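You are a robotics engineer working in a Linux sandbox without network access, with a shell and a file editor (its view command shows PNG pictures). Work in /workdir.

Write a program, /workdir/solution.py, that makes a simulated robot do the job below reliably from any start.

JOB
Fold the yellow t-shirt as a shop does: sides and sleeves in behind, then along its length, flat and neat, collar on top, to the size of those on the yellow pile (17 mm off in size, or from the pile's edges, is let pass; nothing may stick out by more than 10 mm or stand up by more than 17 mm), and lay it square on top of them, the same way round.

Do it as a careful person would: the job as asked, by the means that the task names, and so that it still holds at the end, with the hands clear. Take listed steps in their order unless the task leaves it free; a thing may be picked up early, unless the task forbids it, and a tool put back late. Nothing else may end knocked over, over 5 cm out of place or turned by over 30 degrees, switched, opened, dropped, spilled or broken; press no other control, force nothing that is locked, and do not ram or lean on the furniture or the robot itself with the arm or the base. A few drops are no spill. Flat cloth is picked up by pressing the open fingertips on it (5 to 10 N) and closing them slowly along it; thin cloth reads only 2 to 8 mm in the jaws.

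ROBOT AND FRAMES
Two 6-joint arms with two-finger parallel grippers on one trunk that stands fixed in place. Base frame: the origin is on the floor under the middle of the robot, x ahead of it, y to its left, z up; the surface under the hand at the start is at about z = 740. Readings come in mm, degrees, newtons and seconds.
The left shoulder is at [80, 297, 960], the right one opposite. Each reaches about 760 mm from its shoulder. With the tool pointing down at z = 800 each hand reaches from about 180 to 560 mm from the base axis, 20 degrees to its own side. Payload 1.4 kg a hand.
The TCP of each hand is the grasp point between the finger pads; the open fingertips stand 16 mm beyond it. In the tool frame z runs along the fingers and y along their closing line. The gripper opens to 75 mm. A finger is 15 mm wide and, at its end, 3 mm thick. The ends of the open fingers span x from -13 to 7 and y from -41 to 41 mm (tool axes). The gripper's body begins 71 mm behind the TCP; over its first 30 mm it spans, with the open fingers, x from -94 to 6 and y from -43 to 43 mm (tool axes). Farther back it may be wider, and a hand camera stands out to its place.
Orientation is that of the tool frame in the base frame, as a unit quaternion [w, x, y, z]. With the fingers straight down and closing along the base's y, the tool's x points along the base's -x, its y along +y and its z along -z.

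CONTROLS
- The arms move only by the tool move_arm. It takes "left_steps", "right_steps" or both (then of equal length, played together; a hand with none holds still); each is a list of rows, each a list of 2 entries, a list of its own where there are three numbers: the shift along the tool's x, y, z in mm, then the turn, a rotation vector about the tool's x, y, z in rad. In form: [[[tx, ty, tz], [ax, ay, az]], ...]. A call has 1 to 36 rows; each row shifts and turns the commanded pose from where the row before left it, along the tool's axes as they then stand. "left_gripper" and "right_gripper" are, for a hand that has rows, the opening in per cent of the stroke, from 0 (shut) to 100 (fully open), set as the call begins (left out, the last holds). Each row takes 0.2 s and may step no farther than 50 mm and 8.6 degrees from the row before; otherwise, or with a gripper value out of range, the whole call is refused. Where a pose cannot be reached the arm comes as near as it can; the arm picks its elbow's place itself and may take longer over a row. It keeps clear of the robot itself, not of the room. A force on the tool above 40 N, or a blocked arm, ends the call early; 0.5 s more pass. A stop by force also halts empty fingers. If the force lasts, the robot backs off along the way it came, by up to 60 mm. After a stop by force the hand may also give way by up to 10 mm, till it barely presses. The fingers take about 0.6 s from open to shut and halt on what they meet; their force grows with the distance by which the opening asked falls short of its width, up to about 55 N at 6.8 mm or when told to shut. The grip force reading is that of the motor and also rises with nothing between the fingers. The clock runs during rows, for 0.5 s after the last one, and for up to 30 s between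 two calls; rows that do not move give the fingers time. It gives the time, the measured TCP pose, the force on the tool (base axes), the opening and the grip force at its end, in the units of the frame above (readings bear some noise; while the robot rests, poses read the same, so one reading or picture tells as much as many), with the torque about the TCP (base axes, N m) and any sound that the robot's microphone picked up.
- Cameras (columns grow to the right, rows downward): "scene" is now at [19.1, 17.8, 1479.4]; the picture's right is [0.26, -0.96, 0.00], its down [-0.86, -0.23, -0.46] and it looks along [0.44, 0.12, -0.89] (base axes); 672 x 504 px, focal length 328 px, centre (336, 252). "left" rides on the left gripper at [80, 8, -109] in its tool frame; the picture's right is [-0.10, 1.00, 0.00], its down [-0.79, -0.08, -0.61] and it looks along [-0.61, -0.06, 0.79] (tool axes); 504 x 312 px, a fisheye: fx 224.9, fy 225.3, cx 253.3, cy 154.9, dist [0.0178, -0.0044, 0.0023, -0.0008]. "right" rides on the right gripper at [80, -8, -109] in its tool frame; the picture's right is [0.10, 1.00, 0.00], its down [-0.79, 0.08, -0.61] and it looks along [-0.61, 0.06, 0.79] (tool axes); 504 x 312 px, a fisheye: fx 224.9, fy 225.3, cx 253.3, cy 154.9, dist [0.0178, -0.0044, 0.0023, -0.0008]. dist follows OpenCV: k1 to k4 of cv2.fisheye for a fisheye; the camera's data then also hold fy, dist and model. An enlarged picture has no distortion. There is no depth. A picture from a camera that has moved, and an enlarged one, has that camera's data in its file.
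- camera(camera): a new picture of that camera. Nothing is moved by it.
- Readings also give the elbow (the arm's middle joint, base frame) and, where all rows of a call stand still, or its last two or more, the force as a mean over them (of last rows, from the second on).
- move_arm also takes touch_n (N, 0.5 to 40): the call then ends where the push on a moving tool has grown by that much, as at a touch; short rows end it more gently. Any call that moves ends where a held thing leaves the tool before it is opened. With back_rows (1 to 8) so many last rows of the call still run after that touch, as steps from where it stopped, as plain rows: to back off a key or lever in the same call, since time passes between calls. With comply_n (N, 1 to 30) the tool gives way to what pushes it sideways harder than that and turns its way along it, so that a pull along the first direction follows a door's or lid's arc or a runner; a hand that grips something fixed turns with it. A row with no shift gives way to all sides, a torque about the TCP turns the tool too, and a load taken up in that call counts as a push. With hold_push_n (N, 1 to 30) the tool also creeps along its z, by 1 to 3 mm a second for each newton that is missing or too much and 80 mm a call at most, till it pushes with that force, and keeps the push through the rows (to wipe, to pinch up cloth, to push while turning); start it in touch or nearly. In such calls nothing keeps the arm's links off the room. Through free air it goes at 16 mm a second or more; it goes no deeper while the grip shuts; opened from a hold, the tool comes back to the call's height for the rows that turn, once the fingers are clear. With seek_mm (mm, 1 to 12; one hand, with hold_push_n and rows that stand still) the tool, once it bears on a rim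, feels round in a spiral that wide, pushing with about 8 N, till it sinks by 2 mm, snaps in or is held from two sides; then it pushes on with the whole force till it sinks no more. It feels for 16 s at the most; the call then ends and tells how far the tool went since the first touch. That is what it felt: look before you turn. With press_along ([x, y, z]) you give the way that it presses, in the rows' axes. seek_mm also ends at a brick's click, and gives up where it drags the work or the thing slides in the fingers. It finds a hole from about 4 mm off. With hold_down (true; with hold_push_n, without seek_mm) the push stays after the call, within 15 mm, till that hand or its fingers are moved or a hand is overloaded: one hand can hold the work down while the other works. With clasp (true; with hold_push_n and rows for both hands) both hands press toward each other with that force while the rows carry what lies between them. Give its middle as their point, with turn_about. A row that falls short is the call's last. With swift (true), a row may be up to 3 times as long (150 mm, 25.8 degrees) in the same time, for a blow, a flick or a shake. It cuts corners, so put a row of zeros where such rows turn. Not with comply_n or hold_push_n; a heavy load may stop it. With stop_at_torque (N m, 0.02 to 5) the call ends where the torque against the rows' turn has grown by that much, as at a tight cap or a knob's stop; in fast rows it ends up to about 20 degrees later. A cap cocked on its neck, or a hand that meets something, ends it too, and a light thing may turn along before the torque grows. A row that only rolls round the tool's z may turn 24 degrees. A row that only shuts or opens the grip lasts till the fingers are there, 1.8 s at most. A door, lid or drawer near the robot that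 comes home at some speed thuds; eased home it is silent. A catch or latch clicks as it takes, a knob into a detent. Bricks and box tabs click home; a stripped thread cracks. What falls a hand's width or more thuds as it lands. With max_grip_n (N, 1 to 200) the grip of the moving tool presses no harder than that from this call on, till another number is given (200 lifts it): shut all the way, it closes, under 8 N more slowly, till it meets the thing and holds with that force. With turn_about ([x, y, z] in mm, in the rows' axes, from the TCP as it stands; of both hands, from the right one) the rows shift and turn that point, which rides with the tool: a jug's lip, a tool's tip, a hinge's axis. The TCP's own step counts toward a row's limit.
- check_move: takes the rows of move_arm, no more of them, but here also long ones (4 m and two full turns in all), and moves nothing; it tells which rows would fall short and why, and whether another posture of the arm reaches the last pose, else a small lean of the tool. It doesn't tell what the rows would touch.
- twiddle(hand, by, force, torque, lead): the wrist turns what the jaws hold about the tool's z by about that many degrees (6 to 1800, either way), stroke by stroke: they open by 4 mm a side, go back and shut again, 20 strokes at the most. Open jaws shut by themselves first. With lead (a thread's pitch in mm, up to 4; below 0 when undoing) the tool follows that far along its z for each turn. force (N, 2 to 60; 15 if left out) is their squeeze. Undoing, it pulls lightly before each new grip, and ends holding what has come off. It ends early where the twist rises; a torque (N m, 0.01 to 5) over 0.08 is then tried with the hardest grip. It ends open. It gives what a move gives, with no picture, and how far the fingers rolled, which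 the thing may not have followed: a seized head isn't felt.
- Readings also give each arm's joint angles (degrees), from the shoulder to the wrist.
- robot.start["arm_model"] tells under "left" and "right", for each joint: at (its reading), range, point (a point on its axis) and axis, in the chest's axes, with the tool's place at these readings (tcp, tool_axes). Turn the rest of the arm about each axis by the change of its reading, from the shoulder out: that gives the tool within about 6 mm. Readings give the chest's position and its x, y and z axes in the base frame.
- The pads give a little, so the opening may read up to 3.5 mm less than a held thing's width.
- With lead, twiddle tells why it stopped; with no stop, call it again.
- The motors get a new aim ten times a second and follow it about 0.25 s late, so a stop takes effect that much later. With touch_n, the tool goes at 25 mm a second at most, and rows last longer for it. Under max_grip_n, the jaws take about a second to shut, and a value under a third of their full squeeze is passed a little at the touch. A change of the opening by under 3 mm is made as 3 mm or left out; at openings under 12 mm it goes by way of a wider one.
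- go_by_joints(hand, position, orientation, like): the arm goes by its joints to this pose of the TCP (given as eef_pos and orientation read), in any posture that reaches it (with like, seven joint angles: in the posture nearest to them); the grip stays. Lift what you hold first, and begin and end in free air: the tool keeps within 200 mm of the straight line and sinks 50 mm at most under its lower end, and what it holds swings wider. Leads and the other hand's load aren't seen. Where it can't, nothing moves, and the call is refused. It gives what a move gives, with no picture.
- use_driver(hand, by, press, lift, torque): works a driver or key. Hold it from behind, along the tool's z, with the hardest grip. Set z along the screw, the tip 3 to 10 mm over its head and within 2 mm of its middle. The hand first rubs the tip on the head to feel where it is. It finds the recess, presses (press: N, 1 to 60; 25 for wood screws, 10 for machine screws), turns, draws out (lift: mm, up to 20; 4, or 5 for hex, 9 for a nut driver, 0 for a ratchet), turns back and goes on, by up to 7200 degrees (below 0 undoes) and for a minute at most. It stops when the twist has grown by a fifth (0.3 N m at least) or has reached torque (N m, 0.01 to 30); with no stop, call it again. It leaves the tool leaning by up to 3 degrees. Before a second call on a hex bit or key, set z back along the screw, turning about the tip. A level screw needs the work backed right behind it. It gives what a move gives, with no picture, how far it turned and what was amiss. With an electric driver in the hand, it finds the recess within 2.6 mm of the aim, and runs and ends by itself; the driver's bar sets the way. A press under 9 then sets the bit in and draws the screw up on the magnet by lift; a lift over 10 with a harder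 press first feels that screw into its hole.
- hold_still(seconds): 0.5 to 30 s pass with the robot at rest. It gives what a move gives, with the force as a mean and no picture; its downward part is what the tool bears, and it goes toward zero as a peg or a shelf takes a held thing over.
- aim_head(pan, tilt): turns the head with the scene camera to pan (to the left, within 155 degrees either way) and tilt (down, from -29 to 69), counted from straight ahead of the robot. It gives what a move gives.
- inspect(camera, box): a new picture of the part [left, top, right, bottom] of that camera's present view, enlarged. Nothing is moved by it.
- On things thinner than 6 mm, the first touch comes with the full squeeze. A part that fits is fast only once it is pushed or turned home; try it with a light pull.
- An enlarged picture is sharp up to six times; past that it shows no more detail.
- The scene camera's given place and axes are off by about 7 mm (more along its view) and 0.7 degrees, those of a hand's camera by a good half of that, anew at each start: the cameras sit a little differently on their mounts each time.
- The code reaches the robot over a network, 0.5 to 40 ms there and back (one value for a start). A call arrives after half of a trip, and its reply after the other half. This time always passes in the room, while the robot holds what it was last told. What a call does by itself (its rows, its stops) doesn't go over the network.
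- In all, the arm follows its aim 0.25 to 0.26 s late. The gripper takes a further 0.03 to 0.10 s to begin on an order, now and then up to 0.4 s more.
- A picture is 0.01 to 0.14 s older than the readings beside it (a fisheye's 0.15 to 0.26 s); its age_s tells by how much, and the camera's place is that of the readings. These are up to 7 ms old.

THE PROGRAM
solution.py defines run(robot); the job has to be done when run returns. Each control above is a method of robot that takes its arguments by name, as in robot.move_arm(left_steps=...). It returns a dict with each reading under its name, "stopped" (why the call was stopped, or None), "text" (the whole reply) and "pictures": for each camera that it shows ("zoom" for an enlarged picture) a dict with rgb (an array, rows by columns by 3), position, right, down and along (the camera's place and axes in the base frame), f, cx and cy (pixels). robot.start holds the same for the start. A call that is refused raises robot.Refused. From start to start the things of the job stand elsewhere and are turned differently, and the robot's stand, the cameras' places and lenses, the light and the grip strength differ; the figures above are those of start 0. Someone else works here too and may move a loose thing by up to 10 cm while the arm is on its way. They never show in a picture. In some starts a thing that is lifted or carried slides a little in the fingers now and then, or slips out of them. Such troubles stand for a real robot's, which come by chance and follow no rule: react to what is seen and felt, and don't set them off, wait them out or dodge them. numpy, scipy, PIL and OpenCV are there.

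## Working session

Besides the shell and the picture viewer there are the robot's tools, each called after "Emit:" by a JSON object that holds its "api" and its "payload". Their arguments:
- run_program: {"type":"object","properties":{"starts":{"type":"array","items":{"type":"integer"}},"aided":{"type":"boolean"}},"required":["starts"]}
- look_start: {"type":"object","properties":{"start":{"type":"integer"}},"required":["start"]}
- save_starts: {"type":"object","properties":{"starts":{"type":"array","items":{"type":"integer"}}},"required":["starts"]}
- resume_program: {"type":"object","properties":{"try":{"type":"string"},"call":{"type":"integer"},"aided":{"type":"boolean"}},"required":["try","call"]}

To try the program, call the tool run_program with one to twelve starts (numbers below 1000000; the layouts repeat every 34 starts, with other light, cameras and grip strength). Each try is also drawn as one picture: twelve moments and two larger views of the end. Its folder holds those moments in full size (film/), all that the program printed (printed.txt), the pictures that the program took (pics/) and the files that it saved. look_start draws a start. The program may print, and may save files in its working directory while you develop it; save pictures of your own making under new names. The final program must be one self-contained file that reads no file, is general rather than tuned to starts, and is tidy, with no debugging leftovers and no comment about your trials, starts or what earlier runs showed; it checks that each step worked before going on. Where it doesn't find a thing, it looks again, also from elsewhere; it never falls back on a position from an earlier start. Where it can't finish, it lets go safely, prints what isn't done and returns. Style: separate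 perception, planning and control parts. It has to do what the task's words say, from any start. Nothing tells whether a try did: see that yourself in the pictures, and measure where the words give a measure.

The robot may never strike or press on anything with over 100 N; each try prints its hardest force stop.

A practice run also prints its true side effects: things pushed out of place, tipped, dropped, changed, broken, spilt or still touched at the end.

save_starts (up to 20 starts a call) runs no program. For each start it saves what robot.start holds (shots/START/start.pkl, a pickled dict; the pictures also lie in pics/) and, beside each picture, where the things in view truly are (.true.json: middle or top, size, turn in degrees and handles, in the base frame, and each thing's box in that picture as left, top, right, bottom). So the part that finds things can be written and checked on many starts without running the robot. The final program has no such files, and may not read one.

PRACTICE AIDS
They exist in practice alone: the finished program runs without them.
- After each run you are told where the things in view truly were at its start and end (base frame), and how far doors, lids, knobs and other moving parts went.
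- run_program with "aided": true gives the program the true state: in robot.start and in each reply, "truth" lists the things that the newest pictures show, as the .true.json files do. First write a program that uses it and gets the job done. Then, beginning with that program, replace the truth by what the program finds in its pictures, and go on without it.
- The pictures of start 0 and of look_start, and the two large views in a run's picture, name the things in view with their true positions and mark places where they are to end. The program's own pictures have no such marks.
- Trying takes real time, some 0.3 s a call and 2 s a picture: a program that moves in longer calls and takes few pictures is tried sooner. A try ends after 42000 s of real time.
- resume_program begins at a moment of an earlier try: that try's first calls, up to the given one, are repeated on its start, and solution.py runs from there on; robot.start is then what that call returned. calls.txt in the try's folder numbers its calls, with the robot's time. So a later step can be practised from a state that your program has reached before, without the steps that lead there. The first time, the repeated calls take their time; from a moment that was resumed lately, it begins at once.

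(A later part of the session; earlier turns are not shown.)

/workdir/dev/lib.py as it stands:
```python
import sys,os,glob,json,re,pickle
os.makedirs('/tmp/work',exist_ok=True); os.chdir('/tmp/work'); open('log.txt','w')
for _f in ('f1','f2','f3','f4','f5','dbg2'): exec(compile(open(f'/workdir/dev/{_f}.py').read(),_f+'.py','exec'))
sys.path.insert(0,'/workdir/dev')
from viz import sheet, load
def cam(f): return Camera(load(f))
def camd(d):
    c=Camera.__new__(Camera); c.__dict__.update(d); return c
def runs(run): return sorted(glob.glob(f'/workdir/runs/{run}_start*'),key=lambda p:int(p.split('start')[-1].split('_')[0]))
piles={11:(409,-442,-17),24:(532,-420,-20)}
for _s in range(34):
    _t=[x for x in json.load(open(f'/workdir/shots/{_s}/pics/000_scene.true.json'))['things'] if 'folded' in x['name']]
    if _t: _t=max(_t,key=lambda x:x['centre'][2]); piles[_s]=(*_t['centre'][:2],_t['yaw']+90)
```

```bash
cd /workdir; sed -n 1010,1420p solution.py
```

```text
        route = [self._line(holds, self.aim.moved((0, -short)), height) for short, height in self.LAYING[1:]]
        return route + [self._line(holds, self.aim, 14, 0.5)]


class SideFold:
    """Folds the second side and its sleeve over the shirt's back, to the width of the pile."""

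    stage = STRIP
    WIDTHS, LENGTH = (188, 196), 400      # at the hem, and this far from it
    RIM = {"left": (16, -164.5), "right": (322, -251)}      # the hem's corner and the sleeve's end
    SLEEVE = 141.0                                          # from the fold to the sleeve's end, if it lies smooth
    INSIDE, OPENING = 28.0, 42.0
    DROPS = {"left": 24.0, "right": 50.0}      # the heights at which they are let go
    RELEASE = {"left": 50.0, "right": 68.0}

    def __init__(self, shirt):
        self.start = start = shirt.frame
        self.far_edge = shirt.side_edge(start, 1, (10, self.LENGTH))
        u = np.array([0, self.LENGTH])
        hem, chest = start.at(u, np.polyval(line_fit(*self.far_edge), u) - self.WIDTHS)
        self.line = Frame(hem, start.angle + wrap(bearing(chest - hem) - start.angle))
        self.end = self.line.moved((0, FOLDED_WIDTH / 2))
        in_ridges = np.clip(self.SLEEVE + self.line.local(shirt.at(self.RIM["right"]))[1], 0, 25)
        self.slack = {"left": 0.0, "right": 0.8 * in_ridges}
        tips = {hand: above(shirt.at(spot) + (self.INSIDE - self.OPENING / 2) * start.v, 2)
                for hand, spot in self.RIM.items()}
        self.pinches = {
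            "left": Pinch(Goal(tips["left"], start.angle + 180, 8), self.OPENING, deeper=np.r_[4 * start.v, 0]),
            "right": Pinch(Goal(tips["right"], start.angle + 180, 8, -2.5), self.OPENING, least=1.85,
                           deeper=np.r_[6 * start.u + 4 * start.v, 0])}
        self.away = [{hand: np.r_[12 * start.v, 50] for hand in HANDS}]

    def _drawn_by(self, now, u):
        """How far closing the fingers has drawn the shirt toward them."""
        along, edge = now.side_edge(self.start, 1, (10, self.LENGTH))
        change = edge - np.interp(along, *self.far_edge)
        sound = np.abs(change) < 40
        return np.clip(np.polyval(line_fit(along[sound], change[sound]), u), -28, 5) if sound.sum() > 200 else 0.0

    def _arc(self, hand, hold, now):
        u, v = self.line.local(hold.finger(-1))
        drop, drawn = self.DROPS[hand], self._drawn_by(now, u)
        for share in 0.14, 0.32, 0.52, 0.72, 0.88, 1:
            radius = max(-v, 35) + self.slack[hand] * min(2 * share, 1)
            angle = share * (np.pi - np.arcsin((drop - 18) / radius))
            height = 8 + 10 * share + (0.8 + 0.2 * share ** 3) * radius * np.sin(angle)
            height = max(height, drop + 5) if 0.5 < share < 1 else height
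            across = drawn - radius * np.cos(angle) - 3 * share - (self.OPENING / 2 + drawn) * (1 - share) ** 3
            yield replace(hold.pinch.goal, tip=above(self.line.at(u, across), height), tilt=0, slack=0.4)

    def route(self, holds, now):
        arcs = [self._arc(hand, holds[hand], now) for hand in HANDS]
        return [dict(zip(HANDS, goals)) for goals in zip(*arcs)]


class LengthFold:
    """Lifts the collar end by the shoulders, draws the shirt to where there is room, and lays it over on the hem."""

    stage = PACKET
    LENGTH, DROP, RELEASE = 238.0, 55.0, 68.0      # the length along the cloth, which the bend shortens
    INSIDE, OPENING = 42.0, 54.0
    # Of each pinch: its height, lean and tilt, the wrist's least height, its scoop, and the thinnest sound hold.
    STANCES = {"left": (4, 33, 6, 0, 14, 2.35), "right": (3, 25, -3, 36, 0, 2.15)}
    DRAWN_TO, TRAIL = np.array([220.0, -50.0]), 240.0
    SLACK = {"left": 14.0, "right": -6.0}          # how far beyond the inner finger the cloth is in effect held
    # The way over, a low roll: the share of the distance past the fold, the height, and how the end points.
    LAYING = ((-0.27, 135, 80), (-0.05, 105, 120), (0.3, 88, 160), (0.65, 74, 175), (1, DROP, 180))

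    def __init__(self, strip):
        self.start, self.fold = strip.frame, strip.length - self.LENGTH
        self.end = self._folded(self.start)
        self.across, self.pinches, self.held = {}, {}, {}
        for hand, (height, lean, tilt, floor, scoop, least) in self.STANCES.items():
            side = -SIDE[hand]
            self.across[hand] = v = np.median(strip.sides[side][1][-35:-5]) - 17.5 * side
            tip = above(self.start.at(np.interp(v, *strip.collar_end) - self.INSIDE + self.OPENING / 2, v), height)
            goal = Goal(tip, wrap(self.start.angle - 90 * side), lean, tilt, 0.02, TABLE_Z + floor)
            self.pinches[hand] = Pinch(goal, self.OPENING, np.r_[-self.start.u, -1 / 7] * scoop, least,
                                       deeper=np.r_[-5 * self.start.u - 4 * side * self.start.v, 0])

    def _folded(self, hem):
        return Frame(hem.at(self.fold, 0), wrap(hem.angle + 180))

    @property
    def away(self):
        return [{hand: np.r_[10 * self.end.u + 12 * SIDE[hand] * self.end.v, 45] for hand in HANDS}]

    def _pair(self, frame, u, height, rise, spread=4.0, tilt=0.0):
        """Both hands on the collar end, which is at u in the frame and points up at the angle `rise`."""
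        goals, middle = {}, np.mean(list(self.held.values()))
        for hand, pinch in self.pinches.items():
            ahead, up = (self.held[hand] - middle) * direction(rise)
            tip = above(frame.at(u + ahead, self.across[hand] - SIDE[hand] * spread), height + up)
            heading = pinch.goal.heading + wrap(frame.angle - self.start.angle)
            goals[hand] = replace(pinch.goal, tip=tip, heading=heading, tilt=tilt * SIDE[hand], slack=0.3)
        return goals

    def draw(self, holds):
        """The route to where there is room, and the frame in which the hem's half is then expected."""
        self.held = {hand: self.start.local(hold.finger(SIDE[hand]))[0] + self.SLACK[hand]
                     for hand, hold in holds.items()}
        held = np.mean(list(self.held.values()))
        route = [self._pair(self.start, held + 20, 30, 10, 1, 3), self._pair(self.start, held + 34, 150, 40, tilt=3)]
        lifted = self.start.at(held + 34, 0)
        way = self.DRAWN_TO - lifted
        off = np.radians(wrap(self.start.angle - bearing(way)))
        for share in 0.33, 0.67, 1:
            swing = 2 * np.arctan(np.tan(off / 2) * np.exp(-share * np.linalg.norm(way) / self.TRAIL)) - off
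            frame = Frame(lifted + share * way, self.start.angle + np.degrees(swing))
            route.append(self._pair(frame, 0, 150 + 35 * share, 50, tilt=3))
        return route, frame.moved((95 - held, 0))

    def lay(self, hem):
        """The route that lays the collar end over on the hem's half, which lies in this frame."""
        self.end = self._folded(hem)
        radius = np.mean(list(self.held.values())) - self.fold
        last = np.sqrt(radius ** 2 - (self.DROP - 25) ** 2)
        route = [self._pair(hem, hem.local(self.DRAWN_TO)[0] - 12, 180, 60)]
        return route + [self._pair(hem, self.fold - share * last, height, rise) for share, height, rise in self.LAYING]


class EdgePull:
    """Pulls the folded shirt with the right hand, which holds all layers of its left (1) or right (-1) side."""

    stage = PACKET
    OPENING, OUTSIDE, RELEASE = 54.0, 11.0, 30.0
    ON_TABLE, ON_PILE = (TABLE_Z, 14, 14), (PILE_TOP_Z + 3, 6, 22)      # ground, tilt, scoop

    def __init__(self, packet, start, end, side, at, on_pile, lean=10):
        """One finger comes down on the cloth; the other, beside it and lower, slides under it as the jaws close."""
        self.start, self.end, self.side = start, end, side
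        self.ground, tilt, scoop = self.ON_PILE if on_pile else self.ON_TABLE
        half, rise = (self.OPENING / 2 + np.array([0, 3])) * direction(tilt)
        tip = np.r_[start.at(at, packet.side_at(side, at) - side * (half - self.OUTSIDE)), self.ground + rise]
        self.pinches = {"right": Pinch(Goal(tip, start.angle, lean, -side * tilt, floor=self.ground + 36), self.OPENING,
                                       scoop=np.r_[-side * scoop * start.v, 0.7 * (2 - rise)], least=4.3,
                                       deeper=np.r_[2 * side * start.v, 0] * on_pile, wider=4 * on_pile, thick=True,
                                       clear=np.r_[30 * side * start.v, 0])}
        self.away = [{"right": np.r_[side * out * end.v, up]} for out, up in ((10, 25), (48, 80))]

    def _holding(self, hold, xy, z, angle, tilt):
        """The hand's goal while the held edge runs at this angle."""
        heading = hold.stance.heading + angle - self.start.angle
        goal = Goal(np.r_[xy, z], heading, hold.stance.lean, -self.side * tilt, floor=self.ground + 16, firm=1)
        return {"right": goal}


def arc_frame(start, end, share):
    """The frame that far along the one steady curve which leads from start to end."""
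    turn, chord = wrap(end.angle - start.angle), end.origin - start.origin
    length = share * np.linalg.norm(chord) * np.sinc(share * turn / 360) / np.sinc(turn / 360)
    return Frame(start.origin + length * direction(bearing(chord) + turn * (share - 1) / 2), start.angle + share * turn)


class Slide(EdgePull):
    """Pulls the folded shirt along one steady curve, low over the table or the pile."""

    def __init__(self, packet, start, end, side, at, on_pile, lean=10):
        super().__init__(packet, start, end, side, at, on_pile, lean)
        self.lift, self.tilt, self.step, self.give = (10, 10, 10, (8, 0.1)) if on_pile else (21, 18, 24, (0, 0))

    def route(self, hold):
        """The hand goes farther than the shirt has to: the held edge gives by some mm and by a share of the way."""
        grip, z = self.start.local(hold.xy), hold.stance.tip[2] + self.lift
        length = max(np.linalg.norm(self.end.put(grip) - hold.xy), 3)
        last = 1 + self.give[0] / length + self.give[1]
        count = int(last * length / self.step) + 1
        frames = [arc_frame(self.start, self.end, share) for share in np.linspace(0, last, count + 1)]
        heights = [z] * count + [min(z, hold.stance.tip[2] + 13)]
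        return [self._holding(hold, frame.put(grip), height, frame.angle, self.tilt)
                for frame, height in zip(frames, heights)]


def overreach(reach, easy):
    """The cost of reaching beyond what is easy: the hand then has to lean more and more."""
    return (np.maximum(reach - easy, 0) / 65) ** 4


class Steering:
    """Finds the hand's path onto the pile along which the tail, following like a trailer, comes to its place too."""

    GRIP, TAIL = (50, -70), (200, 68)      # the corner by which the folded shirt is towed, and the one across from it
    SAG, SPAN = (-17, 9), 213.0            # how far from the grip the hanging cloth is in effect held; its length
    ASIDE = (-8, -7)                       # how far beside the shirt's place the tow aims
    HEIGHTS = (14, 26, 40, 58, 280, 330, 410), (58, 76, 96, 100, 100, 76, 24)      # by the distance left
    SHARES = np.linspace(0, 1, 25)
    BOWS = np.array([(a, b) for a in np.arange(-150, 151, 15.0) for b in np.arange(-180, 91, 10.0)])

    def __init__(self, place, base, grip=GRIP):
        self.end, self.base, grip = place.moved(self.ASIDE), base, np.add(grip, self.SAG)
        self.goal, self.tail_goal = self.end.put(grip), self.end.put(self.TAIL)
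        self.diagonal = bearing(self.TAIL - grip)

    def left(self, hand):
        return np.linalg.norm(hand - self.goal, axis=-1)

    def trail(self, paths, tail, drift=1):
        """Where the tail is at each point of the hand's paths. The lifted corner makes it drift to one side."""
        tails, left = [np.broadcast_to(tail, paths[:, 0].shape)], self.left(paths[:, 1:])
        rise = np.interp(left, *self.HEIGHTS) - np.interp(left, (15, 190), (52, -18))
        reaches = np.sqrt(self.SPAN ** 2 - rise ** 2)
        steps = np.linalg.norm(np.diff(paths, axis=1), axis=2)
        turns = drift * np.interp(left, (170, 210), (-2.5, -12)) * steps / reaches
        for hand, reach, turn in zip(paths.swapaxes(0, 1)[1:], reaches.T, turns.T):
            way = tails[-1] - hand
            tails.append(hand + (np.minimum(reach, np.linalg.norm(way, axis=1)) * direction(bearing(way) + turn)).T)
        return np.stack(tails, 1)

    def steer(self, hand, tail):
        """The best of many bowed paths, and its cost. A pull too far off the diagonal would crease the shirt."""
        s, chord = self.SHARES[:, None], self.goal - hand
        bows = self.BOWS * min(np.linalg.norm(chord) / 250, 1) ** 0.5
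        offsets = 3 * s * (1 - s) * (bows[:, None, :1] * (1 - s) + bows[:, None, 1:] * s)
        paths = hand + s * chord + offsets * direction(bearing(chord) - 90)
        tails, steps = self.trail(paths, tail), np.diff(paths, axis=1)
        slip = wrap(bearing(steps) - bearing(paths - tails)[:, :-1])
        allowed = np.interp(self.left(paths[:, 1:]), (10, 50), (5, 30))
        strain = ((slip + 8) / 22) ** 2 + ((slip - np.clip(slip, -32, allowed)) / 6) ** 2
        reach = np.linalg.norm(paths - self.base, axis=2).max(1)
        miss = (tails[:, -1] - self.tail_goal) @ direction(self.end.angle + self.diagonal + 90)
        costs = (miss / 3.5) ** 2 + (strain * np.linalg.norm(steps, axis=2)).sum(1) / 150 + overreach(reach, 560)
        return paths[costs.argmin()], float(costs.min())

    def cost(self, start):
        """How hard it is to tow the shirt from this frame."""
        return self.steer(start.put(self.GRIP), start.put(self.TAIL))[1]


class Tow(EdgePull):
    """Draws the folded shirt onto the pile by a corner, lifted high enough not to push the pile along."""

    LOOKS, LAST = (210, 165, 125, 90), (58, 40, 26, 14)      # distances left: for looks at the tail, and at the end
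    PARALLAX = (5, 1.5)                                      # how far the print of the held shirt seems to lie off

    def __init__(self, packet, start, place, base, on_pile):
        self.place, self.steering, self.hold, self.angle = place, Steering(place, base), None, start.angle
        super().__init__(packet, start, self.steering.end, -1, Steering.GRIP[0], on_pile)

    @staticmethod
    def near_tail(u, v):
        return (np.abs(u - Steering.TAIL[0]) < 75) & (v > 10)

    def _goal(self, xy, height):
        return self._holding(self.hold, xy, TABLE_Z + height, self.angle, np.interp(height, (24, 58), (18, 24)))

    def begin(self, hold):
        """The route that lifts the corner, and the distances left at which the legs of the tow end."""
        self.hold, grip = hold, self.start.local(hold.xy)
        self.steering = Steering(self.place, self.steering.base, grip)
        hand = self.start.put(grip + Steering.SAG)
        left = self.steering.left(hand)
        heights = hold.stance.tip[2] - TABLE_Z + 15, np.interp(left, *Steering.HEIGHTS)
        onward = hand + 8 * direction(self.start.angle + self.steering.diagonal + 180)
        return ([self._goal(hand, heights[0]), self._goal(onward, max(heights))],
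                [look for look in self.LOOKS if look < left - 30] + [self.LAST[-1]])

    def leg(self, hand, shirt, until):
        """The route till this distance is left, and the frame in which the tail is then expected."""
        steering, tail = self.steering, shirt.put(Steering.TAIL)
        path, _ = steering.steer(hand, tail)
        left = np.minimum.accumulate(steering.left(path))
        tails = steering.trail(path[None], tail)[0]
        swing = np.unwrap(bearing(steering.trail(path[None], tail, drift=0)[0] - path), period=360)
        swing -= swing[0]
        angles = self.angle + swing + steering.SHARES * wrap(self.end.angle - self.angle - swing[-1])
        first = max(until, self.LAST[0])
        marks = np.r_[np.linspace(left[0], first, int(max(left[0] - first, 0) / 24) + 2)[1:], self.LAST[1:]]
        route = []
        for mark in marks[(marks >= until) & (marks < max(left[0], until + 1))]:
            *points, self.angle = (np.interp(-mark, -left, values) for values in (*path.T, *tails.T, angles))
            hand, tail = np.reshape(points, (2, 2))
            route.append(self._goal(hand, np.interp(mark, *Steering.HEIGHTS)))
        angle = self.angle + wrap(bearing(tail - hand) - steering.diagonal - self.angle)
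        return route, Frame.through(Steering.TAIL, tail, angle)

    def lying(self, hand):
        """The shirt's frame if it was let go with the hand here."""
        return Frame.through(Steering.GRIP, hand, self.angle)

    def finish(self, hand, printed):
        """The last pull along the diagonal, by what the print (if it was seen) shows to be missing."""
        way = -direction(self.steering.diagonal)
        off = offset(printed, self.end)[0] - self.PARALLAX if printed else -self.LAST[-1] * way
        length = np.clip(-(off * way) @ (2, 1) / (way ** 2 @ (2, 1)), 0, 35)
        return [self._goal(hand + length * rotated(way, self.end.angle), Steering.HEIGHTS[1][0])]


def gap_between(a, b):
    """The room between two folded shirts, below zero where they overlap."""
    rim = a.put(along_outline(PACKET.outline, 10))
    beyond = np.abs(b.local(rim) - FOLDED_MIDDLE) - (FOLDED_LENGTH / 2, FOLDED_WIDTH / 2)
    return np.where(beyond.max(1) < 0, beyond.max(1), np.linalg.norm(np.maximum(beyond, 0), axis=1)).min()


def pull_point(start, end, v=-55.0):
    """Where along the line v the folded shirt has to be pulled to follow the steady curve from start to end."""
    turn, chord = wrap(end.angle - start.angle), end.put(FOLDED_MIDDLE) - start.put(FOLDED_MIDDLE)
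    ahead, aside = direction(bearing(chord) - start.angle - turn / 2)
    lever = GYRATION ** 2 * np.radians(turn) / (np.linalg.norm(chord) + 1e-6)
    return FOLDED_MIDDLE[0] + lever * aside + (v + lever * ahead) * ahead / min(aside, -0.05)


def tow_starts(start, place, steering):
    """Frames close beside the pile that the folded shirt can be slid to, and then be towed from."""
    for turn in range(-10, 46, 5):
        for way in range(30, 101, 7):
            for distance in range(200, 400, 10):
                grip = steering.goal + distance * direction(steering.end.angle + way)
                frame = Frame.through(Steering.GRIP, grip, steering.end.angle + turn)
                passing = (gap_between(arc_frame(start, frame, share), place) > 14 for share in (0.7, 0.8, 0.9))
                if gap_between(frame, place) > 22 and all(passing):
                    yield frame
                    break


def plan_approach(packet, place, base, eagerness):
    """The tow to this place on the pile, or the slide that has to come before it. Eagerness counts for the tow.

    Where the arm can't reach far enough for a tow that ends square, it ends askew: so that one more pull, at the
    folded end, swings the shirt into its place.
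    """
    options, start = [], packet.frame
    for skew, bother in SKEWS.items():
        if options and min(cost for cost, _ in options) < bother - eagerness:
            break
        aim = place.moved((0, 0), skew, SWING_PIVOT)
        steering = Steering(aim, base)
        options.append((bother + steering.cost(start) - eagerness, Tow(packet, start, aim, base, False)))
        for frame in tow_starts(start, place, steering):
            wanted = pull_point(start, frame)
            at = np.clip(wanted, 45, 160)
            reaches = np.linalg.norm(frame.put([(at, -55), Steering.GRIP]) - base, axis=1)
            near_robot = max(230 - frame.put(PACKET.outline)[:, 0].min(), 0)
            cost = overreach(reaches, (580, 515)).sum() + near_robot / 10 + min(abs(wanted - at) / 25, 4)
            slide = Slide(packet, start, frame, -1, at, False, np.interp(reaches[0], (600, 660), (10, 22)))
            options.append((bother + steering.cost(frame) + cost, slide))
    return min(options, key=lambda option: option[0])[1]


def misfit(shift, turn):
    """How far the folded shirt's ends and sides lie from the pile's, if it is off by this shift and turn."""
    return np.abs(shift) + 0.38 * np.multiply.outer(np.abs(np.radians(turn)), (FOLDED_WIDTH, FOLDED_LENGTH))


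def offset(frame, place):
    """The shift of the folded shirt's middle from its place, and its turn."""
    return place.local(frame.put(FOLDED_MIDDLE)) - FOLDED_MIDDLE, wrap(frame.angle - place.angle)


def possible_pulls():
    """Pulls on the pile: at which side and where, how they shift and turn the shirt, and the risk of a crease."""
    choices = (1, -1), range(50, 171, 10), np.linspace(0, 1, 5), np.r_[2:31:2, 34:101:4]
    side, at, slant, length = np.reshape(np.meshgrid(*choices), (4, -1))
    lever = np.c_[at - FOLDED_MIDDLE[0], 60 * side]
    way = 90 * side + slant * wrap(bearing(lever) - 90 * side)
    turn = length * np.degrees((lever * direction(way - 90).T).sum(1)) / GYRATION ** 2
    risk = length * (0.03 + np.interp(at, (120, 170), (0, 1)) * np.where(side > 0, 0.02, 0.12))
    return side, at, (length * direction(way + turn / 2)).T, turn, risk


def plan_nudge(packet, start, place, base):
    """The slide on the pile that best squares the shirt up, alone or with a second one; or else a tow."""
    (shift, turn), (sides, ats, shifts, turns, risks) = offset(start, place), possible_pulls()
    left_over = Frame(shift, turn).put(shifts), turn + turns
    costs = np.linalg.norm(misfit(*left_over), 4, axis=1) + risks

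    def outlook(i):
        then = np.linalg.norm(misfit(left_over[0][i] + shifts, left_over[1][i] + turns), 4, axis=1) + risks
        return min(costs[i], 4.5 + 0.3 * costs[i] + 0.7 * (then.min() + risks[i]))

    if costs.min() < 40:
        i = min(np.argsort(costs)[:300], key=outlook)
        return Slide(packet, start, start.moved(shifts[i], turns[i], FOLDED_MIDDLE), int(sides[i]), ats[i], True)
    on_pile = (np.abs(offset(start.moved((-62, -94)), place)[0]) < (115, 95)).all()
    return Tow(packet, start, place, base, on_pile)


def plan_pats(frame):
    """Where the fingertips press the shirt on the pile flat: along its folded sides, which stand up most."""
    spots = (105, 64), (45, 64), (155, 62), (195, 62), (195, -62), (150, -64), (95, -64), (40, -64)
    return [Goal(np.r_[frame.put(spot), PILE_TOP_Z + 7], frame.angle, 5, slack=0.3, floor=PILE_TOP_Z + 36)
            for spot in spots]


def place_on(pile, packet):
    """The frame in which the folded shirt lies square on the pile."""
    return Frame.through((np.clip(packet.length, 220, 240) / 2, 0), pile.put(PILE_MIDDLE), pile.angle)


def plan_overlook(pile, chain):
    """The goal from which the right hand's camera sees all of the pile between the open fingers."""
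    goal = Goal(np.r_[pile.at(65, -18), PILE_TOP_Z + 185], pile.angle, -10, slack=0.3)
    lean = chain.goal(chain.solve(goal)[0], goal).lean
    return goal.but(np.r_[-np.clip(3 * (lean - goal.lean), 0, 70) * pile.u, 0])


# ---------------------------------------------------------------- control

FRICTION = np.radians([0.33, 1.0, 1.15, 1.85, 1.2, 1.5])     # how far each joint trails its command
STIFFNESS = np.array([80, 80, 80, 10, 10, 10.0])              # N m for each radian that a joint is held back
FINGER_POINT = np.array([5.5, 2.5, 16.0])                     # a shut finger's point as the hand's camera sees it
ROW_MM, ROW_RAD, CALL_ROWS, STROKE = 48.0, np.radians(8.3), 13, 75.0


class Arm:
    """One arm: what it was told, what it reads, and what pictures and touches say about its true place."""

    def __init__(self, start, hand):
        self.hand, self.chain = hand, Chain(start, hand)
        # The errors of the joints (6), of the base's place (2), and of the camera's place (3) and turn (3).
        self.errors, self.seen_at = np.zeros(14), None
```

```bash
cd /workdir/dev; cat f5.py; cat t88.py
```

```text
# ---------------------------------------------------------------- the job

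class Job:
    """Does one step after the other, and looks after each what has become of the shirt."""

    SQUARE, PASSABLE, SIZE_SLACK = 13.5, 17.0, 17.0      # how far off is left alone, let pass, and allowed in size
    OVERHANG = 400.0                                     # the area that may seem to lie beyond the pile

    def __init__(self, robot):
        self.eyes, self.hands = Eyes(robot), Hands(robot)
        self.right = self.hands.arms["right"]
        self.undone = "the shirt isn't folded"

    def do(self):
        self.hands.park()
        packet = self.fold(self.eyes.search([(OPEN, range(-180, 180, 4))]))
        self.undone = "the shirt is folded, but isn't on the pile"
        packet, overlook, lying = self.bring_to_pile(packet)
        self.undone = "the shirt is folded and on the pile, but not square on it"
        lying = self.square_up(packet, overlook, lying)
        if overlook.overhang() > self.OVERHANG:
            raise Setback("cloth sticks out beyond the pile")
        self.hands.park()
        if self.look_for_print(packet, lying, 45) is None:
            raise Setback("with the hands clear, it isn't seen there")
        self.undone = "the shirt is on the pile, but hasn't the pile's size"
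        if max(abs(packet.length - FOLDED_LENGTH), abs(packet.width - FOLDED_WIDTH)) > self.SIZE_SLACK:
            raise Setback(f"it measures {packet.length:.0f} by {packet.width:.0f} mm")

    def recover(self, setback):
        print(f"Looking again: {setback}.")
        self.hands.put_back()
        self.hands.park()

    def attempt(self, shirt, plan, step):
        """Take the shirt up and do the step. Gives the shirt as it is seen afterwards."""
        places = [(plan.stage, plan.end), (shirt.stage, shirt.frame)]
        try:
            step(shirt, plan, self.take(shirt, plan))
            self.hands.park()
            places[0] = plan.stage, plan.end
        except Setback as setback:
            self.recover(setback)
            places.reverse()
        return self.eyes.find(places)

    def take(self, shirt, plan):
        self.hands.hover(plan.pinches)
        self.eyes.check_unmoved(shirt.view)
        for hand in plan.pinches:
            self.hands.find_bearings(hand, shirt.field, shirt.stage.z)
        return self.hands.pinch(plan.pinches)

    def fold(self, shirt):
        for _ in range(9):
            if shirt.stage is STRIP:
                shirt = self.attempt(shirt, LengthFold(shirt), self.fold_length)
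            elif shirt.stage is FLAPPED:
                shirt = self.attempt(shirt, SideFold(shirt), self.fold_side)
            elif Turn.is_needed(shirt):
                shirt = self.attempt(shirt, Turn(shirt, self.eyes.pile, self.hands.chains), self.turn)
            else:
                shirt = self.attempt(shirt, Flip(shirt), self.flip)
            if shirt.stage is PACKET:
                return shirt
        raise Setback(f"it is still {shirt.stage.name} after several tries")

    def turn(self, _, plan, holds):
        self.hands.carry(plan.route(holds), 25)
        self.hands.release(plan.away)

    def flip(self, _, plan, holds):
        self.hands.carry(plan.rise(holds), 35)
        self.hands.carry(plan.descent(holds), 25)
        self.hands.release(plan.away)

    def fold_side(self, shirt, plan, holds):
        self.hands.carry(plan.route(holds, self.eyes.glimpse(shirt.stage, shirt.frame)), 22)
        self.hands.release(plan.away, plan.RELEASE)

    def fold_length(self, strip, plan, holds):
        route, hem = plan.draw(holds)
        self.hands.carry(route, 22)
        hem = self.eyes.follow(strip, lambda u, v: u < 105, hem, 45, 21) or hem
        self.hands.carry(plan.lay(hem), 22)
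        self.hands.release(plan.away, dict.fromkeys(HANDS, plan.RELEASE))

    def slide(self, _, plan, holds):
        self.hands.carry(plan.route(holds["right"]), 30)
        self.hands.release(plan.away, {"right": plan.RELEASE})

    def tow(self, packet, plan, holds):
        route, legs = plan.begin(holds["right"])
        self.hands.carry(route, 25)
        shirt = plan.start
        for until in legs:
            route, shirt = plan.leg(self.right.tip[:2], shirt, until)
            self.hands.carry(route, 30)
            state(self.hands.motion, f"left {until}", ["right"])
            if until in plan.LOOKS:
                shirt = self.eyes.follow(packet, plan.near_tail, shirt, 30, 14) or shirt
        printed = self.look_for_print(packet, plan.end, 45)
        self.hands.carry(plan.finish(self.right.tip[:2], printed), 10)
        self.hands.release(plan.away, {"right": plan.RELEASE})

    def look_for_print(self, packet, guess, reach):
        around = guess.put(rectangle(-30 - reach, 255 + reach, 155 + reach))
        return packet.find_print(self.eyes.close_up(around, PILE_TOP_Z + PRINT_HEIGHT), guess, reach)

    def bring_to_pile(self, packet):
        """Gives the folded shirt as it was last measured, the overlook, and about where the shirt now lies."""
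        overlook = None
        for attempt in range(8):
            if not self.eyes.measure_pile(packet):
                continue
            if overlook is None or misfit(*offset(self.eyes.pile, overlook.mapped)).max() > 14:
                overlook = Overlook(self.hands, self.eyes.pile, packet)
            plan = plan_approach(packet, place_on(overlook.mapped, packet), self.right.chain.base, 2.5 + 4 * attempt)
            note(f"PLAN {type(plan).__name__} {getattr(plan, 'probe', '')} to {plan.end.put(FOLDED_MIDDLE)} {plan.end.angle:.0f}")
            if isinstance(plan, Slide):
                packet = self.attempt(packet, plan, self.slide)
                continue
            try:
                self.eyes.check_unmoved(self.eyes.pile_view)
                holds = self.take(packet, plan)
                overlook.recall()
                self.tow(packet, plan, holds)
                return packet, overlook, plan.end
            except Setback as setback:
                lying = plan.lying(self.right.tip[:2]) if plan.hold else packet.frame
                self.recover(setback)
            if gap_between(lying, overlook.mapped) < -25:
                return packet, overlook, lying
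            packet = self.eyes.find([(PACKET, lying)])
        raise Setback("it can't be brought there")

    def locate(self, packet, overlook, guess):
        """The frame of the shirt on the pile: from the overlook, or else with the scene camera's help."""
        found = overlook.find(packet, guess)
        if found is None:
            self.hands.park()
            printed = self.look_for_print(packet, guess, 100)
            found = printed and (overlook.find(packet, printed) or printed)
        if found is None:
            raise Setback("it can't be made out there")
        note(f"SURVEY {offset(found, place_on(overlook.pile, packet))} misfit {misfit(*offset(found, place_on(overlook.pile, packet)))}")
        return found

    def nudge(self, packet, start, place):
        """Pull the shirt on the pile toward its place. Gives the frame in which it is then expected."""
        plan = plan_nudge(packet, start, place, self.right.chain.base)
        step = self.slide if isinstance(plan, Slide) else self.tow
        note(f"NUDGE side {plan.side} at {start.local(plan.pinches['right'].goal.tip[:2])} by {offset(plan.end, start)}")
        try:
            self.hands.hover(plan.pinches)
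            step(packet, plan, self.hands.pinch(plan.pinches))
        except Setback as setback:
            self.recover(setback)
            return start
        return plan.end

    def square_up(self, packet, overlook, guess):
        """Nudge the shirt into its place and pat it flat. Gives the frame in which it is then seen."""
        place = place_on(overlook.pile, packet)
        found = self.locate(packet, overlook, guess)
        for nudges in 4, 2:
            for _ in range(nudges):
                if misfit(*offset(found, place)).max() > self.SQUARE:
                    found = self.locate(packet, overlook, self.nudge(packet, found, place))
            self.hands.pat(plan_pats(found))
            found = self.locate(packet, overlook, found)
            off = misfit(*offset(found, place)).max()
            if off <= self.PASSABLE:
                return found
        raise Setback(f"an edge lies {off:.0f} mm off")


def run(robot):
    job = Job(robot)
    try:
        job.do()
    except (Setback, robot.Refused) as setback:
        print(f"Not done: {job.undone} ({setback}).")
        for step in job.hands.put_back, job.hands.put_back, job.hands.park:
            with contextlib.suppress(Setback, robot.Refused):
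                step()
# offline replay of the length fold's looks
exec(open('/workdir/dev/lib.py').read())
exec(open(f'/workdir/dev/truth{sys.argv[1]}.py').read())
ims=[]
for d in runs(sys.argv[1]):
    s=int(d.split('start')[-1])
    if len(sys.argv)>2 and str(s) not in sys.argv[2].split(','): continue
    fs=sorted(glob.glob(d+'/pics/*.png')); lefts=[i for i,f in enumerate(fs) if f.endswith('left.png')]
    zs=[f for f in fs if f.endswith('zoom.png')]; k=[i for i,f in enumerate(zs) if f<fs[lefts[-1]]][-1]
    fs_,ff,fp=zs[k-1],zs[k+1],zs[k+2]
    def centre(c,z): return c.hit(c.local_rays(np.array([[c.rgb.shape[1]/2,c.rgb.shape[0]/2]])),z)[0]
    c=cam(fs_); v=View(c,STRIP.z); g=Frame.through((215,0),centre(c,STRIP.z),-135); m=v.patch(g.put(STRIP.outline)); strip=FoldedShirt(STRIP,v,m,g)
    plan=LengthFold(strip); holds={h:Hold(p,p.goal) for h,p in plan.pinches.items()}; _,guess=plan.draw(holds)
    rim=strip.rim[strip.rim[:,0]<105]; view=View(cam(ff),STRIP.z); mask=view.patch(guess.put(rim[:,:2].mean(0)+rectangle(-50,50,50)))
    hem=follow_edges(view,mask,rim,guess,45,21); share=open('log.txt').read().split('share')[-1].split()[0]
    plan.lay(hem or guess); v=View(cam(fp),PACKET.z); pk=Packet(PACKET,v,v.patch(plan.end.put(PACKET.outline)),plan.end)
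    P=Frame(END[s][2][:2],END[s][2][2]+90)
    print(s,os.path.basename(fs_)[:3],'calls to follow',int(os.path.basename(ff)[:3])-int(os.path.basename(zs[k])[:3]),'strip %.0f x %.0f'%(strip.length,strip.width),'hem',hem and (guess.local(hem.origin),round(hem.angle-guess.angle,1)),share,'packet %.0f x %.0f'%(pk.length,pk.width),'shift',plan.end.local(pk.frame.origin),'%.1f'%wrap(pk.frame.angle-plan.end.angle), 'collar at %.0f'%(plan.end.local(pk.frame.origin)[0]+pk.length))
    im=_top(view.camera,guess,[(hem or guess).put(rim[i:i+1,:2]) for i in range(0,len(rim),2)],746,(-90,250),(-170,170)); cv2.putText(im,str(s),(3,14),0,.5,(255,255,255),2); ims.append(im)
    ims.append(_top(v.camera,pk.frame,[pk.frame.put(PACKET.outline)],754,(-50,290),(-170,170)))
sheet(ims,'/tmp/a.png',6)
```

```bash
cd /workdir; sed -n 1420,1885p solution.py
```

```text
        self.errors, self.seen_at = np.zeros(14), None
        self.doubt = np.diag(np.r_[np.radians([0.9, 1.5, 1.5, 2.2, 1.6, 2.3]), 6, 6, 4, 4, 5, [0.006] * 3] ** 2)
        self.read(start)
        self.goal = Goal(np.zeros(3), 0.0)
        self.halted()

    def read(self, reply):
        self.reading = {"position": reply[self.hand + "_eef_pos"], "orientation": reply[self.hand + "_orientation"],
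                        "like": reply[self.hand + "_joint angles"]}
        self.joints = np.radians(self.reading["like"])[Chain.JOINTS]
        self.push = reply[self.hand + "_contact_force"][2]
        self.opening = reply[self.hand + "_opening"]

    def halted(self):
        """The measured pose has become the commanded one."""
        self.command = np.array(self.reading["position"]), quaternion_matrix(self.reading["orientation"])
        self.lead, self.goal = np.zeros(6), self.stance

    @property
    def q(self):
        """The joints as they truly stand."""
        return self.joints + self.errors[:6]

    @property
    def tip(self):
        return self.chain.tip(self.q)

    @property
    def stance(self):
        return self.chain.goal(self.q, self.goal)

    def is_near(self, q):
        turn = Rot.from_matrix(self.chain.forward(q)[1].T @ self.chain.forward(self.q)[1]).magnitude()
        return np.linalg.norm(self.chain.tip(q) - self.tip) < 18 and turn < np.radians(8)

    def friction(self, q):
        """The friction grows at shoulder and elbow with the reach."""
        beyond = max(np.linalg.norm(self.chain.tip(q)[:2] - self.chain.base) - 200, 0)
        return FRICTION * (1 + beyond * np.array([0, 0.0027, 0.0004, 0, 0, 0]))

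    def bend(self, q, load):
        """How far the command must lie beyond this posture for the fingertips to press down with the load."""
        tcp, tool, points, axes = self.chain.forward(q)
        return cross(axes, tcp + tool @ TIP - points) @ UP * -load / 1000 / STIFFNESS

    def commands(self, postures, load):
        """The joint angles to command so that the joints, for all their friction, pass through these postures."""
        now, lead, commands = self.q, self.lead, []
        for q in postures:
            way, band = q - now, self.friction(q)
            moves = np.abs(way) > np.radians(0.13)
            keeps = (lead * way > 0) & (np.abs(np.abs(lead) / band - 1.1) < 0.5) & (len(postures) <= 4)
            lead = np.where(moves & ~keeps, np.sign(way) * band, lead)
            now = np.where(moves, q, now)
            commands.append(now - self.errors[:6] + lead + self.bend(now, load))
        return commands

    def arrived(self, command, joints, load):
        """A call has ended with this commanded pose, made from these joint angles."""
        band = 1.6 * self.friction(self.q)
        self.command, self.lead = command, np.clip(joints - self.joints - self.bend(self.q, load), -band, band)

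    def _true_pose(self, errors):
        return self.chain.forward(self.joints + errors[:6], np.r_[errors[6:8], 0])[:2]

    def true_camera(self, camera, errors=None):
        """The hand's camera where it truly is, if the arm has these errors."""
        errors = self.errors if errors is None else errors
        (read_tcp, read_tool), (tcp, tool) = self.chain.forward(self.joints)[:2], self._true_pose(errors)
        true = copy.copy(camera)
        true.position = tcp + tool @ (read_tool.T @ (camera.position - read_tcp) + errors[8:11])
        true.axes = tool @ Rot.from_rotvec(errors[11:]).as_matrix() @ read_tool.T @ camera.axes
        return true

    def believe(self, errors, doubt):
        self.errors, self.doubt = errors, (doubt + doubt.T) / 2
        self.chain.shift, self.chain.offsets = np.r_[errors[6:8], 0], errors[:6]

    def _slopes(self, measure):
        steps = np.diag(np.sqrt(np.diag(self.doubt)) * 0.01)
        return np.array([(measure(self.errors + step) - measure(self.errors)) / step.sum() for step in steps]).T

    def _learn(self, measure, seen, noise):
        """A Kalman step, unless what was seen is past belief."""
        slopes, news = self._slopes(measure), seen - measure(self.errors)
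        spread = slopes @ self.doubt @ slopes.T + noise ** 2 * np.eye(len(news))
        if news @ np.linalg.solve(spread, news) < 25:
            gain = self.doubt @ slopes.T @ np.linalg.inv(spread)
            self.believe(self.errors + gain @ news, self.doubt - gain @ slopes @ self.doubt)

    def learn_touch(self, z):
        """The fingertips rest on something at height z."""
        self._learn(lambda errors: self.chain.tip(self.joints + errors[:6])[2:], z, 2.5)

    def learn_fingers(self, camera):
        """How the camera sits on its mount, from where it sees the points of the empty fingers."""
        for side in -1, 1:
            def pixel(errors):
                tcp, tool = self._true_pose(errors)
                point = (FINGER_POINT + (0, self.opening / 2, 0)) * (1, side, 1)
                return self.true_camera(camera, errors).project(tcp + tool @ point)

            seen = fingertip_pixel(camera, pixel(self.errors))
            if seen is not None:
                self._learn(pixel, seen, 1.5)

    def learn_place(self, camera, field, z):
        """Where the arm truly is, from cloth edges that the scene camera has mapped. False if they don't match."""
        if self.seen_at is not None:
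            moved = min(np.abs(self.joints - self.seen_at).max() / 0.4, 1.0)
            self.doubt = self.doubt + np.diag([np.radians(0.08 + 0.25 * moved) ** 2] * 6 + [0] * 8)
        pivot, true = self.tip, self.true_camera(camera)

        def move(errors):
            other = self.true_camera(camera, errors)
            turn = other.axes @ true.axes.T
            return np.r_[other.position - pivot - turn @ (true.position - pivot), Rot.from_matrix(turn).as_rotvec()]

        slopes = self._slopes(move)
        prior = slopes @ self.doubt @ slopes.T
        change, posterior, agree = register(true, field, z, prior, pivot)
        if agree.mean() < 0.15 or agree.sum() < 80 or change @ np.linalg.solve(prior, change) > 70:
            return False
        gain = self.doubt @ slopes.T @ np.linalg.inv(prior)
        self.believe(self.errors + gain @ change, self.doubt - gain @ (prior - posterior) @ gain.T)
        self.seen_at = self.joints
        return True


class Motion:
    """Moves both arms together. Openings (mm) and loads (N) are given as {hand: value}."""

    def __init__(self, robot):
        self.robot = robot
        self.arms = {hand: Arm(robot.start, hand) for hand in HANDS}
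        self.chains = {hand: arm.chain for hand, arm in self.arms.items()}

    def _read(self, reply):
        for arm in self.arms.values():
            arm.read(reply)

    def settle(self, hands):
        """Command the measured pose, so that it is known again what the arms are told."""
        for hand in hands:
            reading = {name: [float(x) for x in value] for name, value in self.arms[hand].reading.items()}
            try:
                self._read(self.robot.go_by_joints(hand=hand, **reading))
            except self.robot.Refused:
                self._read(self.robot.hold_still(seconds=0.5))
            self.arms[hand].halted()

    def _call(self, rows, openings=None, **options):
        """One call with these rows for each hand. False if it was stopped or fell short."""
        options.update({hand + "_steps": steps for hand, steps in rows.items()})
        options.update({hand + "_gripper": 100 * openings[hand] / STROKE for hand in rows if openings})
        try:
            reply = self.robot.move_arm(**options)
        except self.robot.Refused as refusal:
            self._read(self.robot.hold_still(seconds=0.5))
            self.settle(rows)
            raise Setback(f"a move was refused ({refusal})") from refusal
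        self._read(reply)
        if reply["stopped"]:
            for arm in self.arms.values():
                arm.halted()
        elif any("hand out of reach" in name for name in reply):
            self.settle(rows)
        else:
            return True
        return False

    def _rows(self, commands):
        """Rows of {hand: (step, pose after it, joint angles aimed at)} that pass through the commands."""
        rows, last = [], {hand: self.arms[hand].command for hand in commands}
        for aims in zip(*commands.values()):
            steps = {}
            for hand, joints in zip(commands, aims):
                (place, tool), (tcp, axes) = last[hand], self.chains[hand].forward(joints)[:2]
                steps[hand] = tcp - place, Rot.from_matrix(tool.T @ axes).as_rotvec(), joints
            parts = 1 + int(max(max(np.linalg.norm(shift) / ROW_MM, np.linalg.norm(turn) / ROW_RAD)
                                for shift, turn, _ in steps.values()))
            for _ in range(parts):
                rows.append({})
                for hand, (shift, turn, joints) in steps.items():
                    place, tool = last[hand]
                    last[hand] = place + shift / parts, tool @ Rot.from_rotvec(turn / parts).as_matrix()
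                    rows[-1][hand] = [(tool.T @ shift / parts).tolist(), (turn / parts).tolist()], last[hand], joints
        return rows

    def follow(self, postures, openings=None, rest=0, loads=None):
        """Play lists of true postures, and then rest for so many rows. False if that ended early."""
        loads = loads or dict.fromkeys(postures, 0.0)
        rows = self._rows({hand: self.arms[hand].commands(way + way[-1:] * rest, loads[hand])
                           for hand, way in postures.items()})
        calls = -(-len(rows) // CALL_ROWS)
        for i in range(calls):
            part = rows[i * len(rows) // calls:(i + 1) * len(rows) // calls]
            if not self._call({hand: [row[hand][0] for row in part] for hand in postures}, openings):
                return False
            for hand in postures:
                self.arms[hand].arrived(*part[-1][hand][1:], loads[hand])
        return True

    def _arrive(self, postures, openings, rest):
        """Follow the postures through free air. False if the arms haven't come to the last ones."""
        if not self.follow(postures, openings, rest):
            return False
        astray = [hand for hand, way in postures.items() if not self.arms[hand].is_near(way[-1])]
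        self.settle(astray)
        return not astray

    def _goal_rows(self, route, step):
        rows, starts = [], {hand: self.arms[hand].goal for hand in route[0]}
        for ends in route:
            count = max(starts[hand].rows_to(ends[hand], step) for hand in ends)
            rows += [{hand: starts[hand].toward(ends[hand], i / count) for hand in ends} for i in range(1, count + 1)]
            starts = ends
        return rows

    def _postures(self, rows, caution=0):
        postures, now = {hand: [] for hand in rows[0]}, {hand: arm.q for hand, arm in self.arms.items()}
        for row in rows:
            now = solve_both(self.chains, row, now, True, caution)
            for hand in row:
                postures[hand].append(now[hand])
        return postures

    def _aim_at(self, goals):
        for hand, goal in goals.items():
            self.arms[hand].goal = goal

    def nearest(self, rows):
        """Which of the {hand: goal} the fingertips are nearest to."""
        return np.argmin([sum(np.linalg.norm(goal.tip - self.arms[hand].tip) for hand, goal in row.items())
                          for row in rows])

    def glide(self, route, step, openings=None, check=lambda: None):
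        """Move the fingertips through a list of {hand: goal} in straight lines, at `step` mm a row."""
        rows = self._goal_rows(route, step)
        for caution in range(3):
            arrived = self._arrive(self._postures(rows, caution), openings, 0)
            check()
            if arrived:
                break
            rows = rows[self.nearest(rows):]
        if max(np.linalg.norm(goal.tip - self.arms[hand].tip) for hand, goal in route[-1].items()) > 35:
            raise Setback("an arm didn't get where it should")
        self._aim_at(route[-1])

    def feel(self, goals, step, **options):
        """A straight move that is meant to end in touch, and so may end early."""
        self.follow(self._postures(self._goal_rows([goals], step)), **options)
        self._aim_at(goals)

    def _swing(self, ends, clear=850.0):
        """Postures that lead by the joints to these, with the fingertips kept high on the way."""
        count, postures = 2, {}
        for hand, end in ends.items():
            poses = [self.chains[hand].forward(q)[:2] for q in np.linspace(self.arms[hand].q, end, 9)]
            for (a, a_axes), (b, b_axes) in zip(poses, poses[1:]):
                rows = max(np.linalg.norm(b - a) / 40, Rot.from_matrix(a_axes.T @ b_axes).magnitude() / 0.125)
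                count = max(count, int(np.ceil(8 * rows)))
        for hand, end in ends.items():
            arm, chain, postures[hand] = self.arms[hand], self.chains[hand], []
            for i, q in enumerate(np.linspace(arm.q, end, count + 1)[1:-1], 1):
                goal = chain.goal(q, Goal(arm.tip, 0.0, slack=0.3))
                height = min(clear, arm.tip[2] + 25 * i, chain.tip(end)[2] + 25 * (count - i))
                postures[hand].append(chain.solve(goal.but(UP * max(height - goal.tip[2], 0)), q)[0])
            postures[hand].append(end)
        return postures

    def gap(self, postures):
        return ball_gaps(*(arm.chain.balls(postures.get(hand, arm.q)) for hand, arm in self.arms.items())).min()

    def _safest_order(self, ends):
        """Both arms together, or one after the other where that keeps them farther apart."""
        def merit(order):
            postures, least = {}, 40.0
            for hands in order:
                for share in np.linspace(0.1, 1, 10):
                    postures.update({hand: (1 - share) * self.arms[hand].q + share * ends[hand] for hand in hands})
                    least = min(least, self.gap(postures))
            return least - 5 * len(order)

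        in_turn = [[(hand,), (OTHER[hand],)] for hand in ends if OTHER[hand] in ends]
        return max([[tuple(ends)]] + in_turn, key=merit)

    def travel(self, goals, openings=None, rest=0):
        """Take the empty hands to the goals."""
        for caution in range(3):
            ends = solve_both(self.chains, goals, {hand: arm.q for hand, arm in self.arms.items() if hand not in goals},
                              caution=caution)
            order = self._safest_order({hand: ends[hand] for hand in goals})
            swings = ((self._swing({hand: ends[hand] for hand in hands}), hands is order[-1]) for hands in order)
            if all(self._arrive(postures, openings, rest * last) for postures, last in swings):
                return self._aim_at(goals)
        raise Setback("an arm didn't get where it should")

    def bear(self, loads):
        """Press straight down, from where the fingertips rest."""
        for hand, load in loads.items():
            arm = self.arms[hand]
            arm.lead = np.clip(arm.bend(arm.q, load), -arm.friction(arm.q) / 2, arm.friction(arm.q) / 2)
        self.follow({hand: [self.arms[hand].q] for hand in loads}, loads=loads)

    def grip(self, openings, **options):
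        """Set the jaws and leave the arms as they are."""
        self._call({hand: [[[0, 0, 0], [0, 0, 0]]] for hand in openings}, openings, **options)


class Hands:
    """Takes cloth up, carries it and lets go of it."""

    LOAD, SQUEEZE = 7.0, 40.0

    def __init__(self, robot):
        self.robot, self.motion = robot, Motion(robot)
        self.arms, self.chains = self.motion.arms, self.motion.chains
        self.way = []      # the goals passed since the cloth was taken up

    def park(self):
        self.motion.travel(PARK)
        self.motion.settle(HANDS)

    def picture(self, hand):
        return Camera(self.robot.camera(camera=hand)["pictures"][hand])

    def hover(self, pinches):
        self.motion.travel({hand: pinch.goal.but(UP * (70 + 10 * pinch.thick)) for hand, pinch in pinches.items()},
                           {hand: pinch.opening for hand, pinch in pinches.items()}, rest=2)

    def find_bearings(self, hand, field, z):
        """Match what the hand sees with the distance field of the cloth's edge; if need be from higher up.

        Gives the last picture. An arm that finds no match goes by what it has seen elsewhere.
        """
        arm = self.arms[hand]
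        for attempt in range(3):
            if attempt:
                self.motion.travel({hand: arm.goal.but(UP * 45, slack=0.5)}, rest=2)
            camera = self.picture(hand)
            arm.learn_fingers(camera)
            if arm.learn_place(camera, field, z):
                break
        if arm.seen_at is None:
            raise Setback("a hand doesn't see the cloth where it should be")
        return arm.true_camera(camera)

    def _press(self, pinches, load):
        """Lower the open fingertips till they touch, and press."""
        goals = {hand: pinch.goal for hand, pinch in pinches.items()}
        for depth in 2, 7, 12, 17:
            self.motion.feel({hand: goal.but(-UP * depth) for hand, goal in goals.items()}, 9.5)
            goals = {hand: goal for hand, goal in goals.items()
                     if self.arms[hand].push < 5 and self.arms[hand].tip[2] < goal.tip[2] - depth + 5}
            if not goals:
                break
        self.motion.bear(dict.fromkeys(pinches, load))
        weak = [hand for hand in pinches if self.arms[hand].push < 0.8 * self.LOAD]
        if weak:
            self.motion.bear(dict.fromkeys(weak, load))
        for hand, pinch in pinches.items():
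            arm, goal = self.arms[hand], pinch.goal
            if not pinch.thick and abs(arm.tip[2] - goal.tip[2]) < 14:
                arm.learn_touch(max(goal.tip[2] + 1, TABLE_Z + (arm.opening / 2 + 3) * abs(direction(goal.tilt)[1])))
            arm.goal = replace(goal, tip=arm.tip) if pinch.scoop is None else arm.stance

    def _close(self, pinches):
        shut = dict.fromkeys(pinches, 0.0)
        scoops = [np.linalg.norm(0 if pinch.scoop is None else pinch.scoop) for pinch in pinches.values()]
        if not any(scoops):
            return self.motion.grip(shut, max_grip_n=self.SQUEEZE)
        rows = 3 + any(pinch.thick for pinch in pinches.values())
        self.motion.feel({hand: self.arms[hand].goal.but(pinch.scoop) for hand, pinch in pinches.items()},
                         max(scoops) / rows, openings=shut, rest=7 - rows, loads=dict.fromkeys(pinches, self.LOAD))

    def pinch(self, pinches):
        """Take the cloth up from over the goals, trying again where a hand misses it. Gives {hand: hold}."""
        holds = {}
        for attempt in range(2 if any(pinch.thick for pinch in pinches.values()) else 4):
            over = {hand: pinch.goal.but(UP * (26 + 10 * pinch.thick)) for hand, pinch in pinches.items()}
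            self.motion.glide([over], 15, {hand: pinch.opening for hand, pinch in pinches.items()})
            self._press(pinches, self.LOAD + attempt)
            self._close(pinches)
            holds.update({hand: Hold(pinch, self.arms[hand].stance) for hand, pinch in pinches.items()
                          if pinch.least < self.arms[hand].opening < THICKEST})
            pinches = {hand: pinch.again() for hand, pinch in pinches.items() if hand not in holds}
            if not pinches:
                self.way = [{hand: self.arms[hand].goal for hand in holds}]
                return holds
            self.motion.grip(dict.fromkeys(pinches, 26.0))
            self.motion.glide([{hand: pinch.goal.but(UP * 48 + pinch.clear) for hand, pinch in pinches.items()}], 20)
        raise Setback("the cloth can't be taken up")

    def _check_hold(self):
        if any(self.arms[hand].opening < THINNEST for hand in self.way[0]):
            raise Setback("the cloth has slipped out of the fingers")

    def carry(self, route, step):
        self.way += route
        self.motion.glide(route, step, check=self._check_hold)

    def release(self, away, openings=None):
        """Open the jaws, and leave by a list of {hand: shift from here}."""
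        self.way = []
        self.motion.grip(openings or dict.fromkeys(away[0], 40.0))
        self.motion.glide([{hand: self.arms[hand].goal.but(shift, slack=0.5) for hand, shift in row.items()}
                           for row in away], 19)

    def pat(self, goals):
        """Press straight down at each of the goals, with the right hand."""
        self.motion.travel({"right": goals[0].but(UP * 68)}, {"right": 20.0})
        for goal in goals:
            self.motion.glide([{"right": goal.but(UP * 48)}], 28)
            self.motion.feel({"right": goal}, 16)
            self.motion.glide([{"right": goal.but(UP * 48)}], 24)

    def put_back(self):
        """Let go of whatever is held: what hangs from two hands is first taken back the way it came."""
        way, self.way = self.way, []
        held = [hand for hand, arm in self.arms.items() if arm.opening < THICKEST]
        if way and len(way[0]) > 1 and max(arm.tip[2] for arm in self.arms.values()) > TABLE_Z + 70:
            back = way[self.motion.nearest(way)::-1]
            self.motion.glide(back[:-1] + [{hand: goal.but(UP * 15) for hand, goal in way[0].items()}], 25)
        if held:
            self.release([dict.fromkeys(held, UP * 70)])


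class Overlook:
    """Looks down on the pile with the right hand's camera, always from one place, so that its errors cancel."""

    def __init__(self, hands, mapped, packet):
        """`mapped` is the pile's frame as the scene camera has it."""
        self.hands, self.arm, self.mapped = hands, hands.arms["right"], mapped
        self.goal = plan_overlook(mapped, self.arm.chain)
        self._go()
        field = GRID.distance(GRID.fill(mapped.put(PILE_OUTLINE)))
        self.camera = self.latest = hands.find_bearings("right", field, PILE_RIM_Z)
        self.goal, self.bearings = self.arm.goal, (self.arm.errors, self.arm.doubt)
        view = View(self.camera, PILE_RIM_Z)
        self.bare = GRID.distance(view.cloth & GRID.fill(mapped.put(rectangle(-25, 255, 120))))
        self.pile = find_pile(view, packet.frame.put(PACKET.outline)) or mapped

    def _go(self):
        self.hands.motion.travel({"right": self.goal}, {"right": STROKE}, rest=2)

    def recall(self):
        """Go by the errors that the arm has over the pile."""
        self.arm.believe(*self.bearings)

    def find(self, packet, guess):
        """The frame of the folded shirt on the pile, or None."""
        self.recall()
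        self._go()
        self.latest = steadied(self.arm.true_camera(self.hands.picture("right")), self.camera, self.pile)
        found = packet.find_on_pile(self.latest, self.bare, guess)
        return found

    def overhang(self):
        """The area of cloth that the latest look showed well beyond the pile's edges."""
        edges = self.pile.put(rectangle(-FOLDED_LENGTH / 2, FOLDED_LENGTH / 2, FOLDED_WIDTH / 2) + PILE_MIDDLE)
        cloth = View(self.latest, PILE_TOP_Z).patch(edges)
        return GRID.area(cloth & (GRID.distance(GRID.fill(edges)) > 20))


# ---------------------------------------------------------------- the job
```

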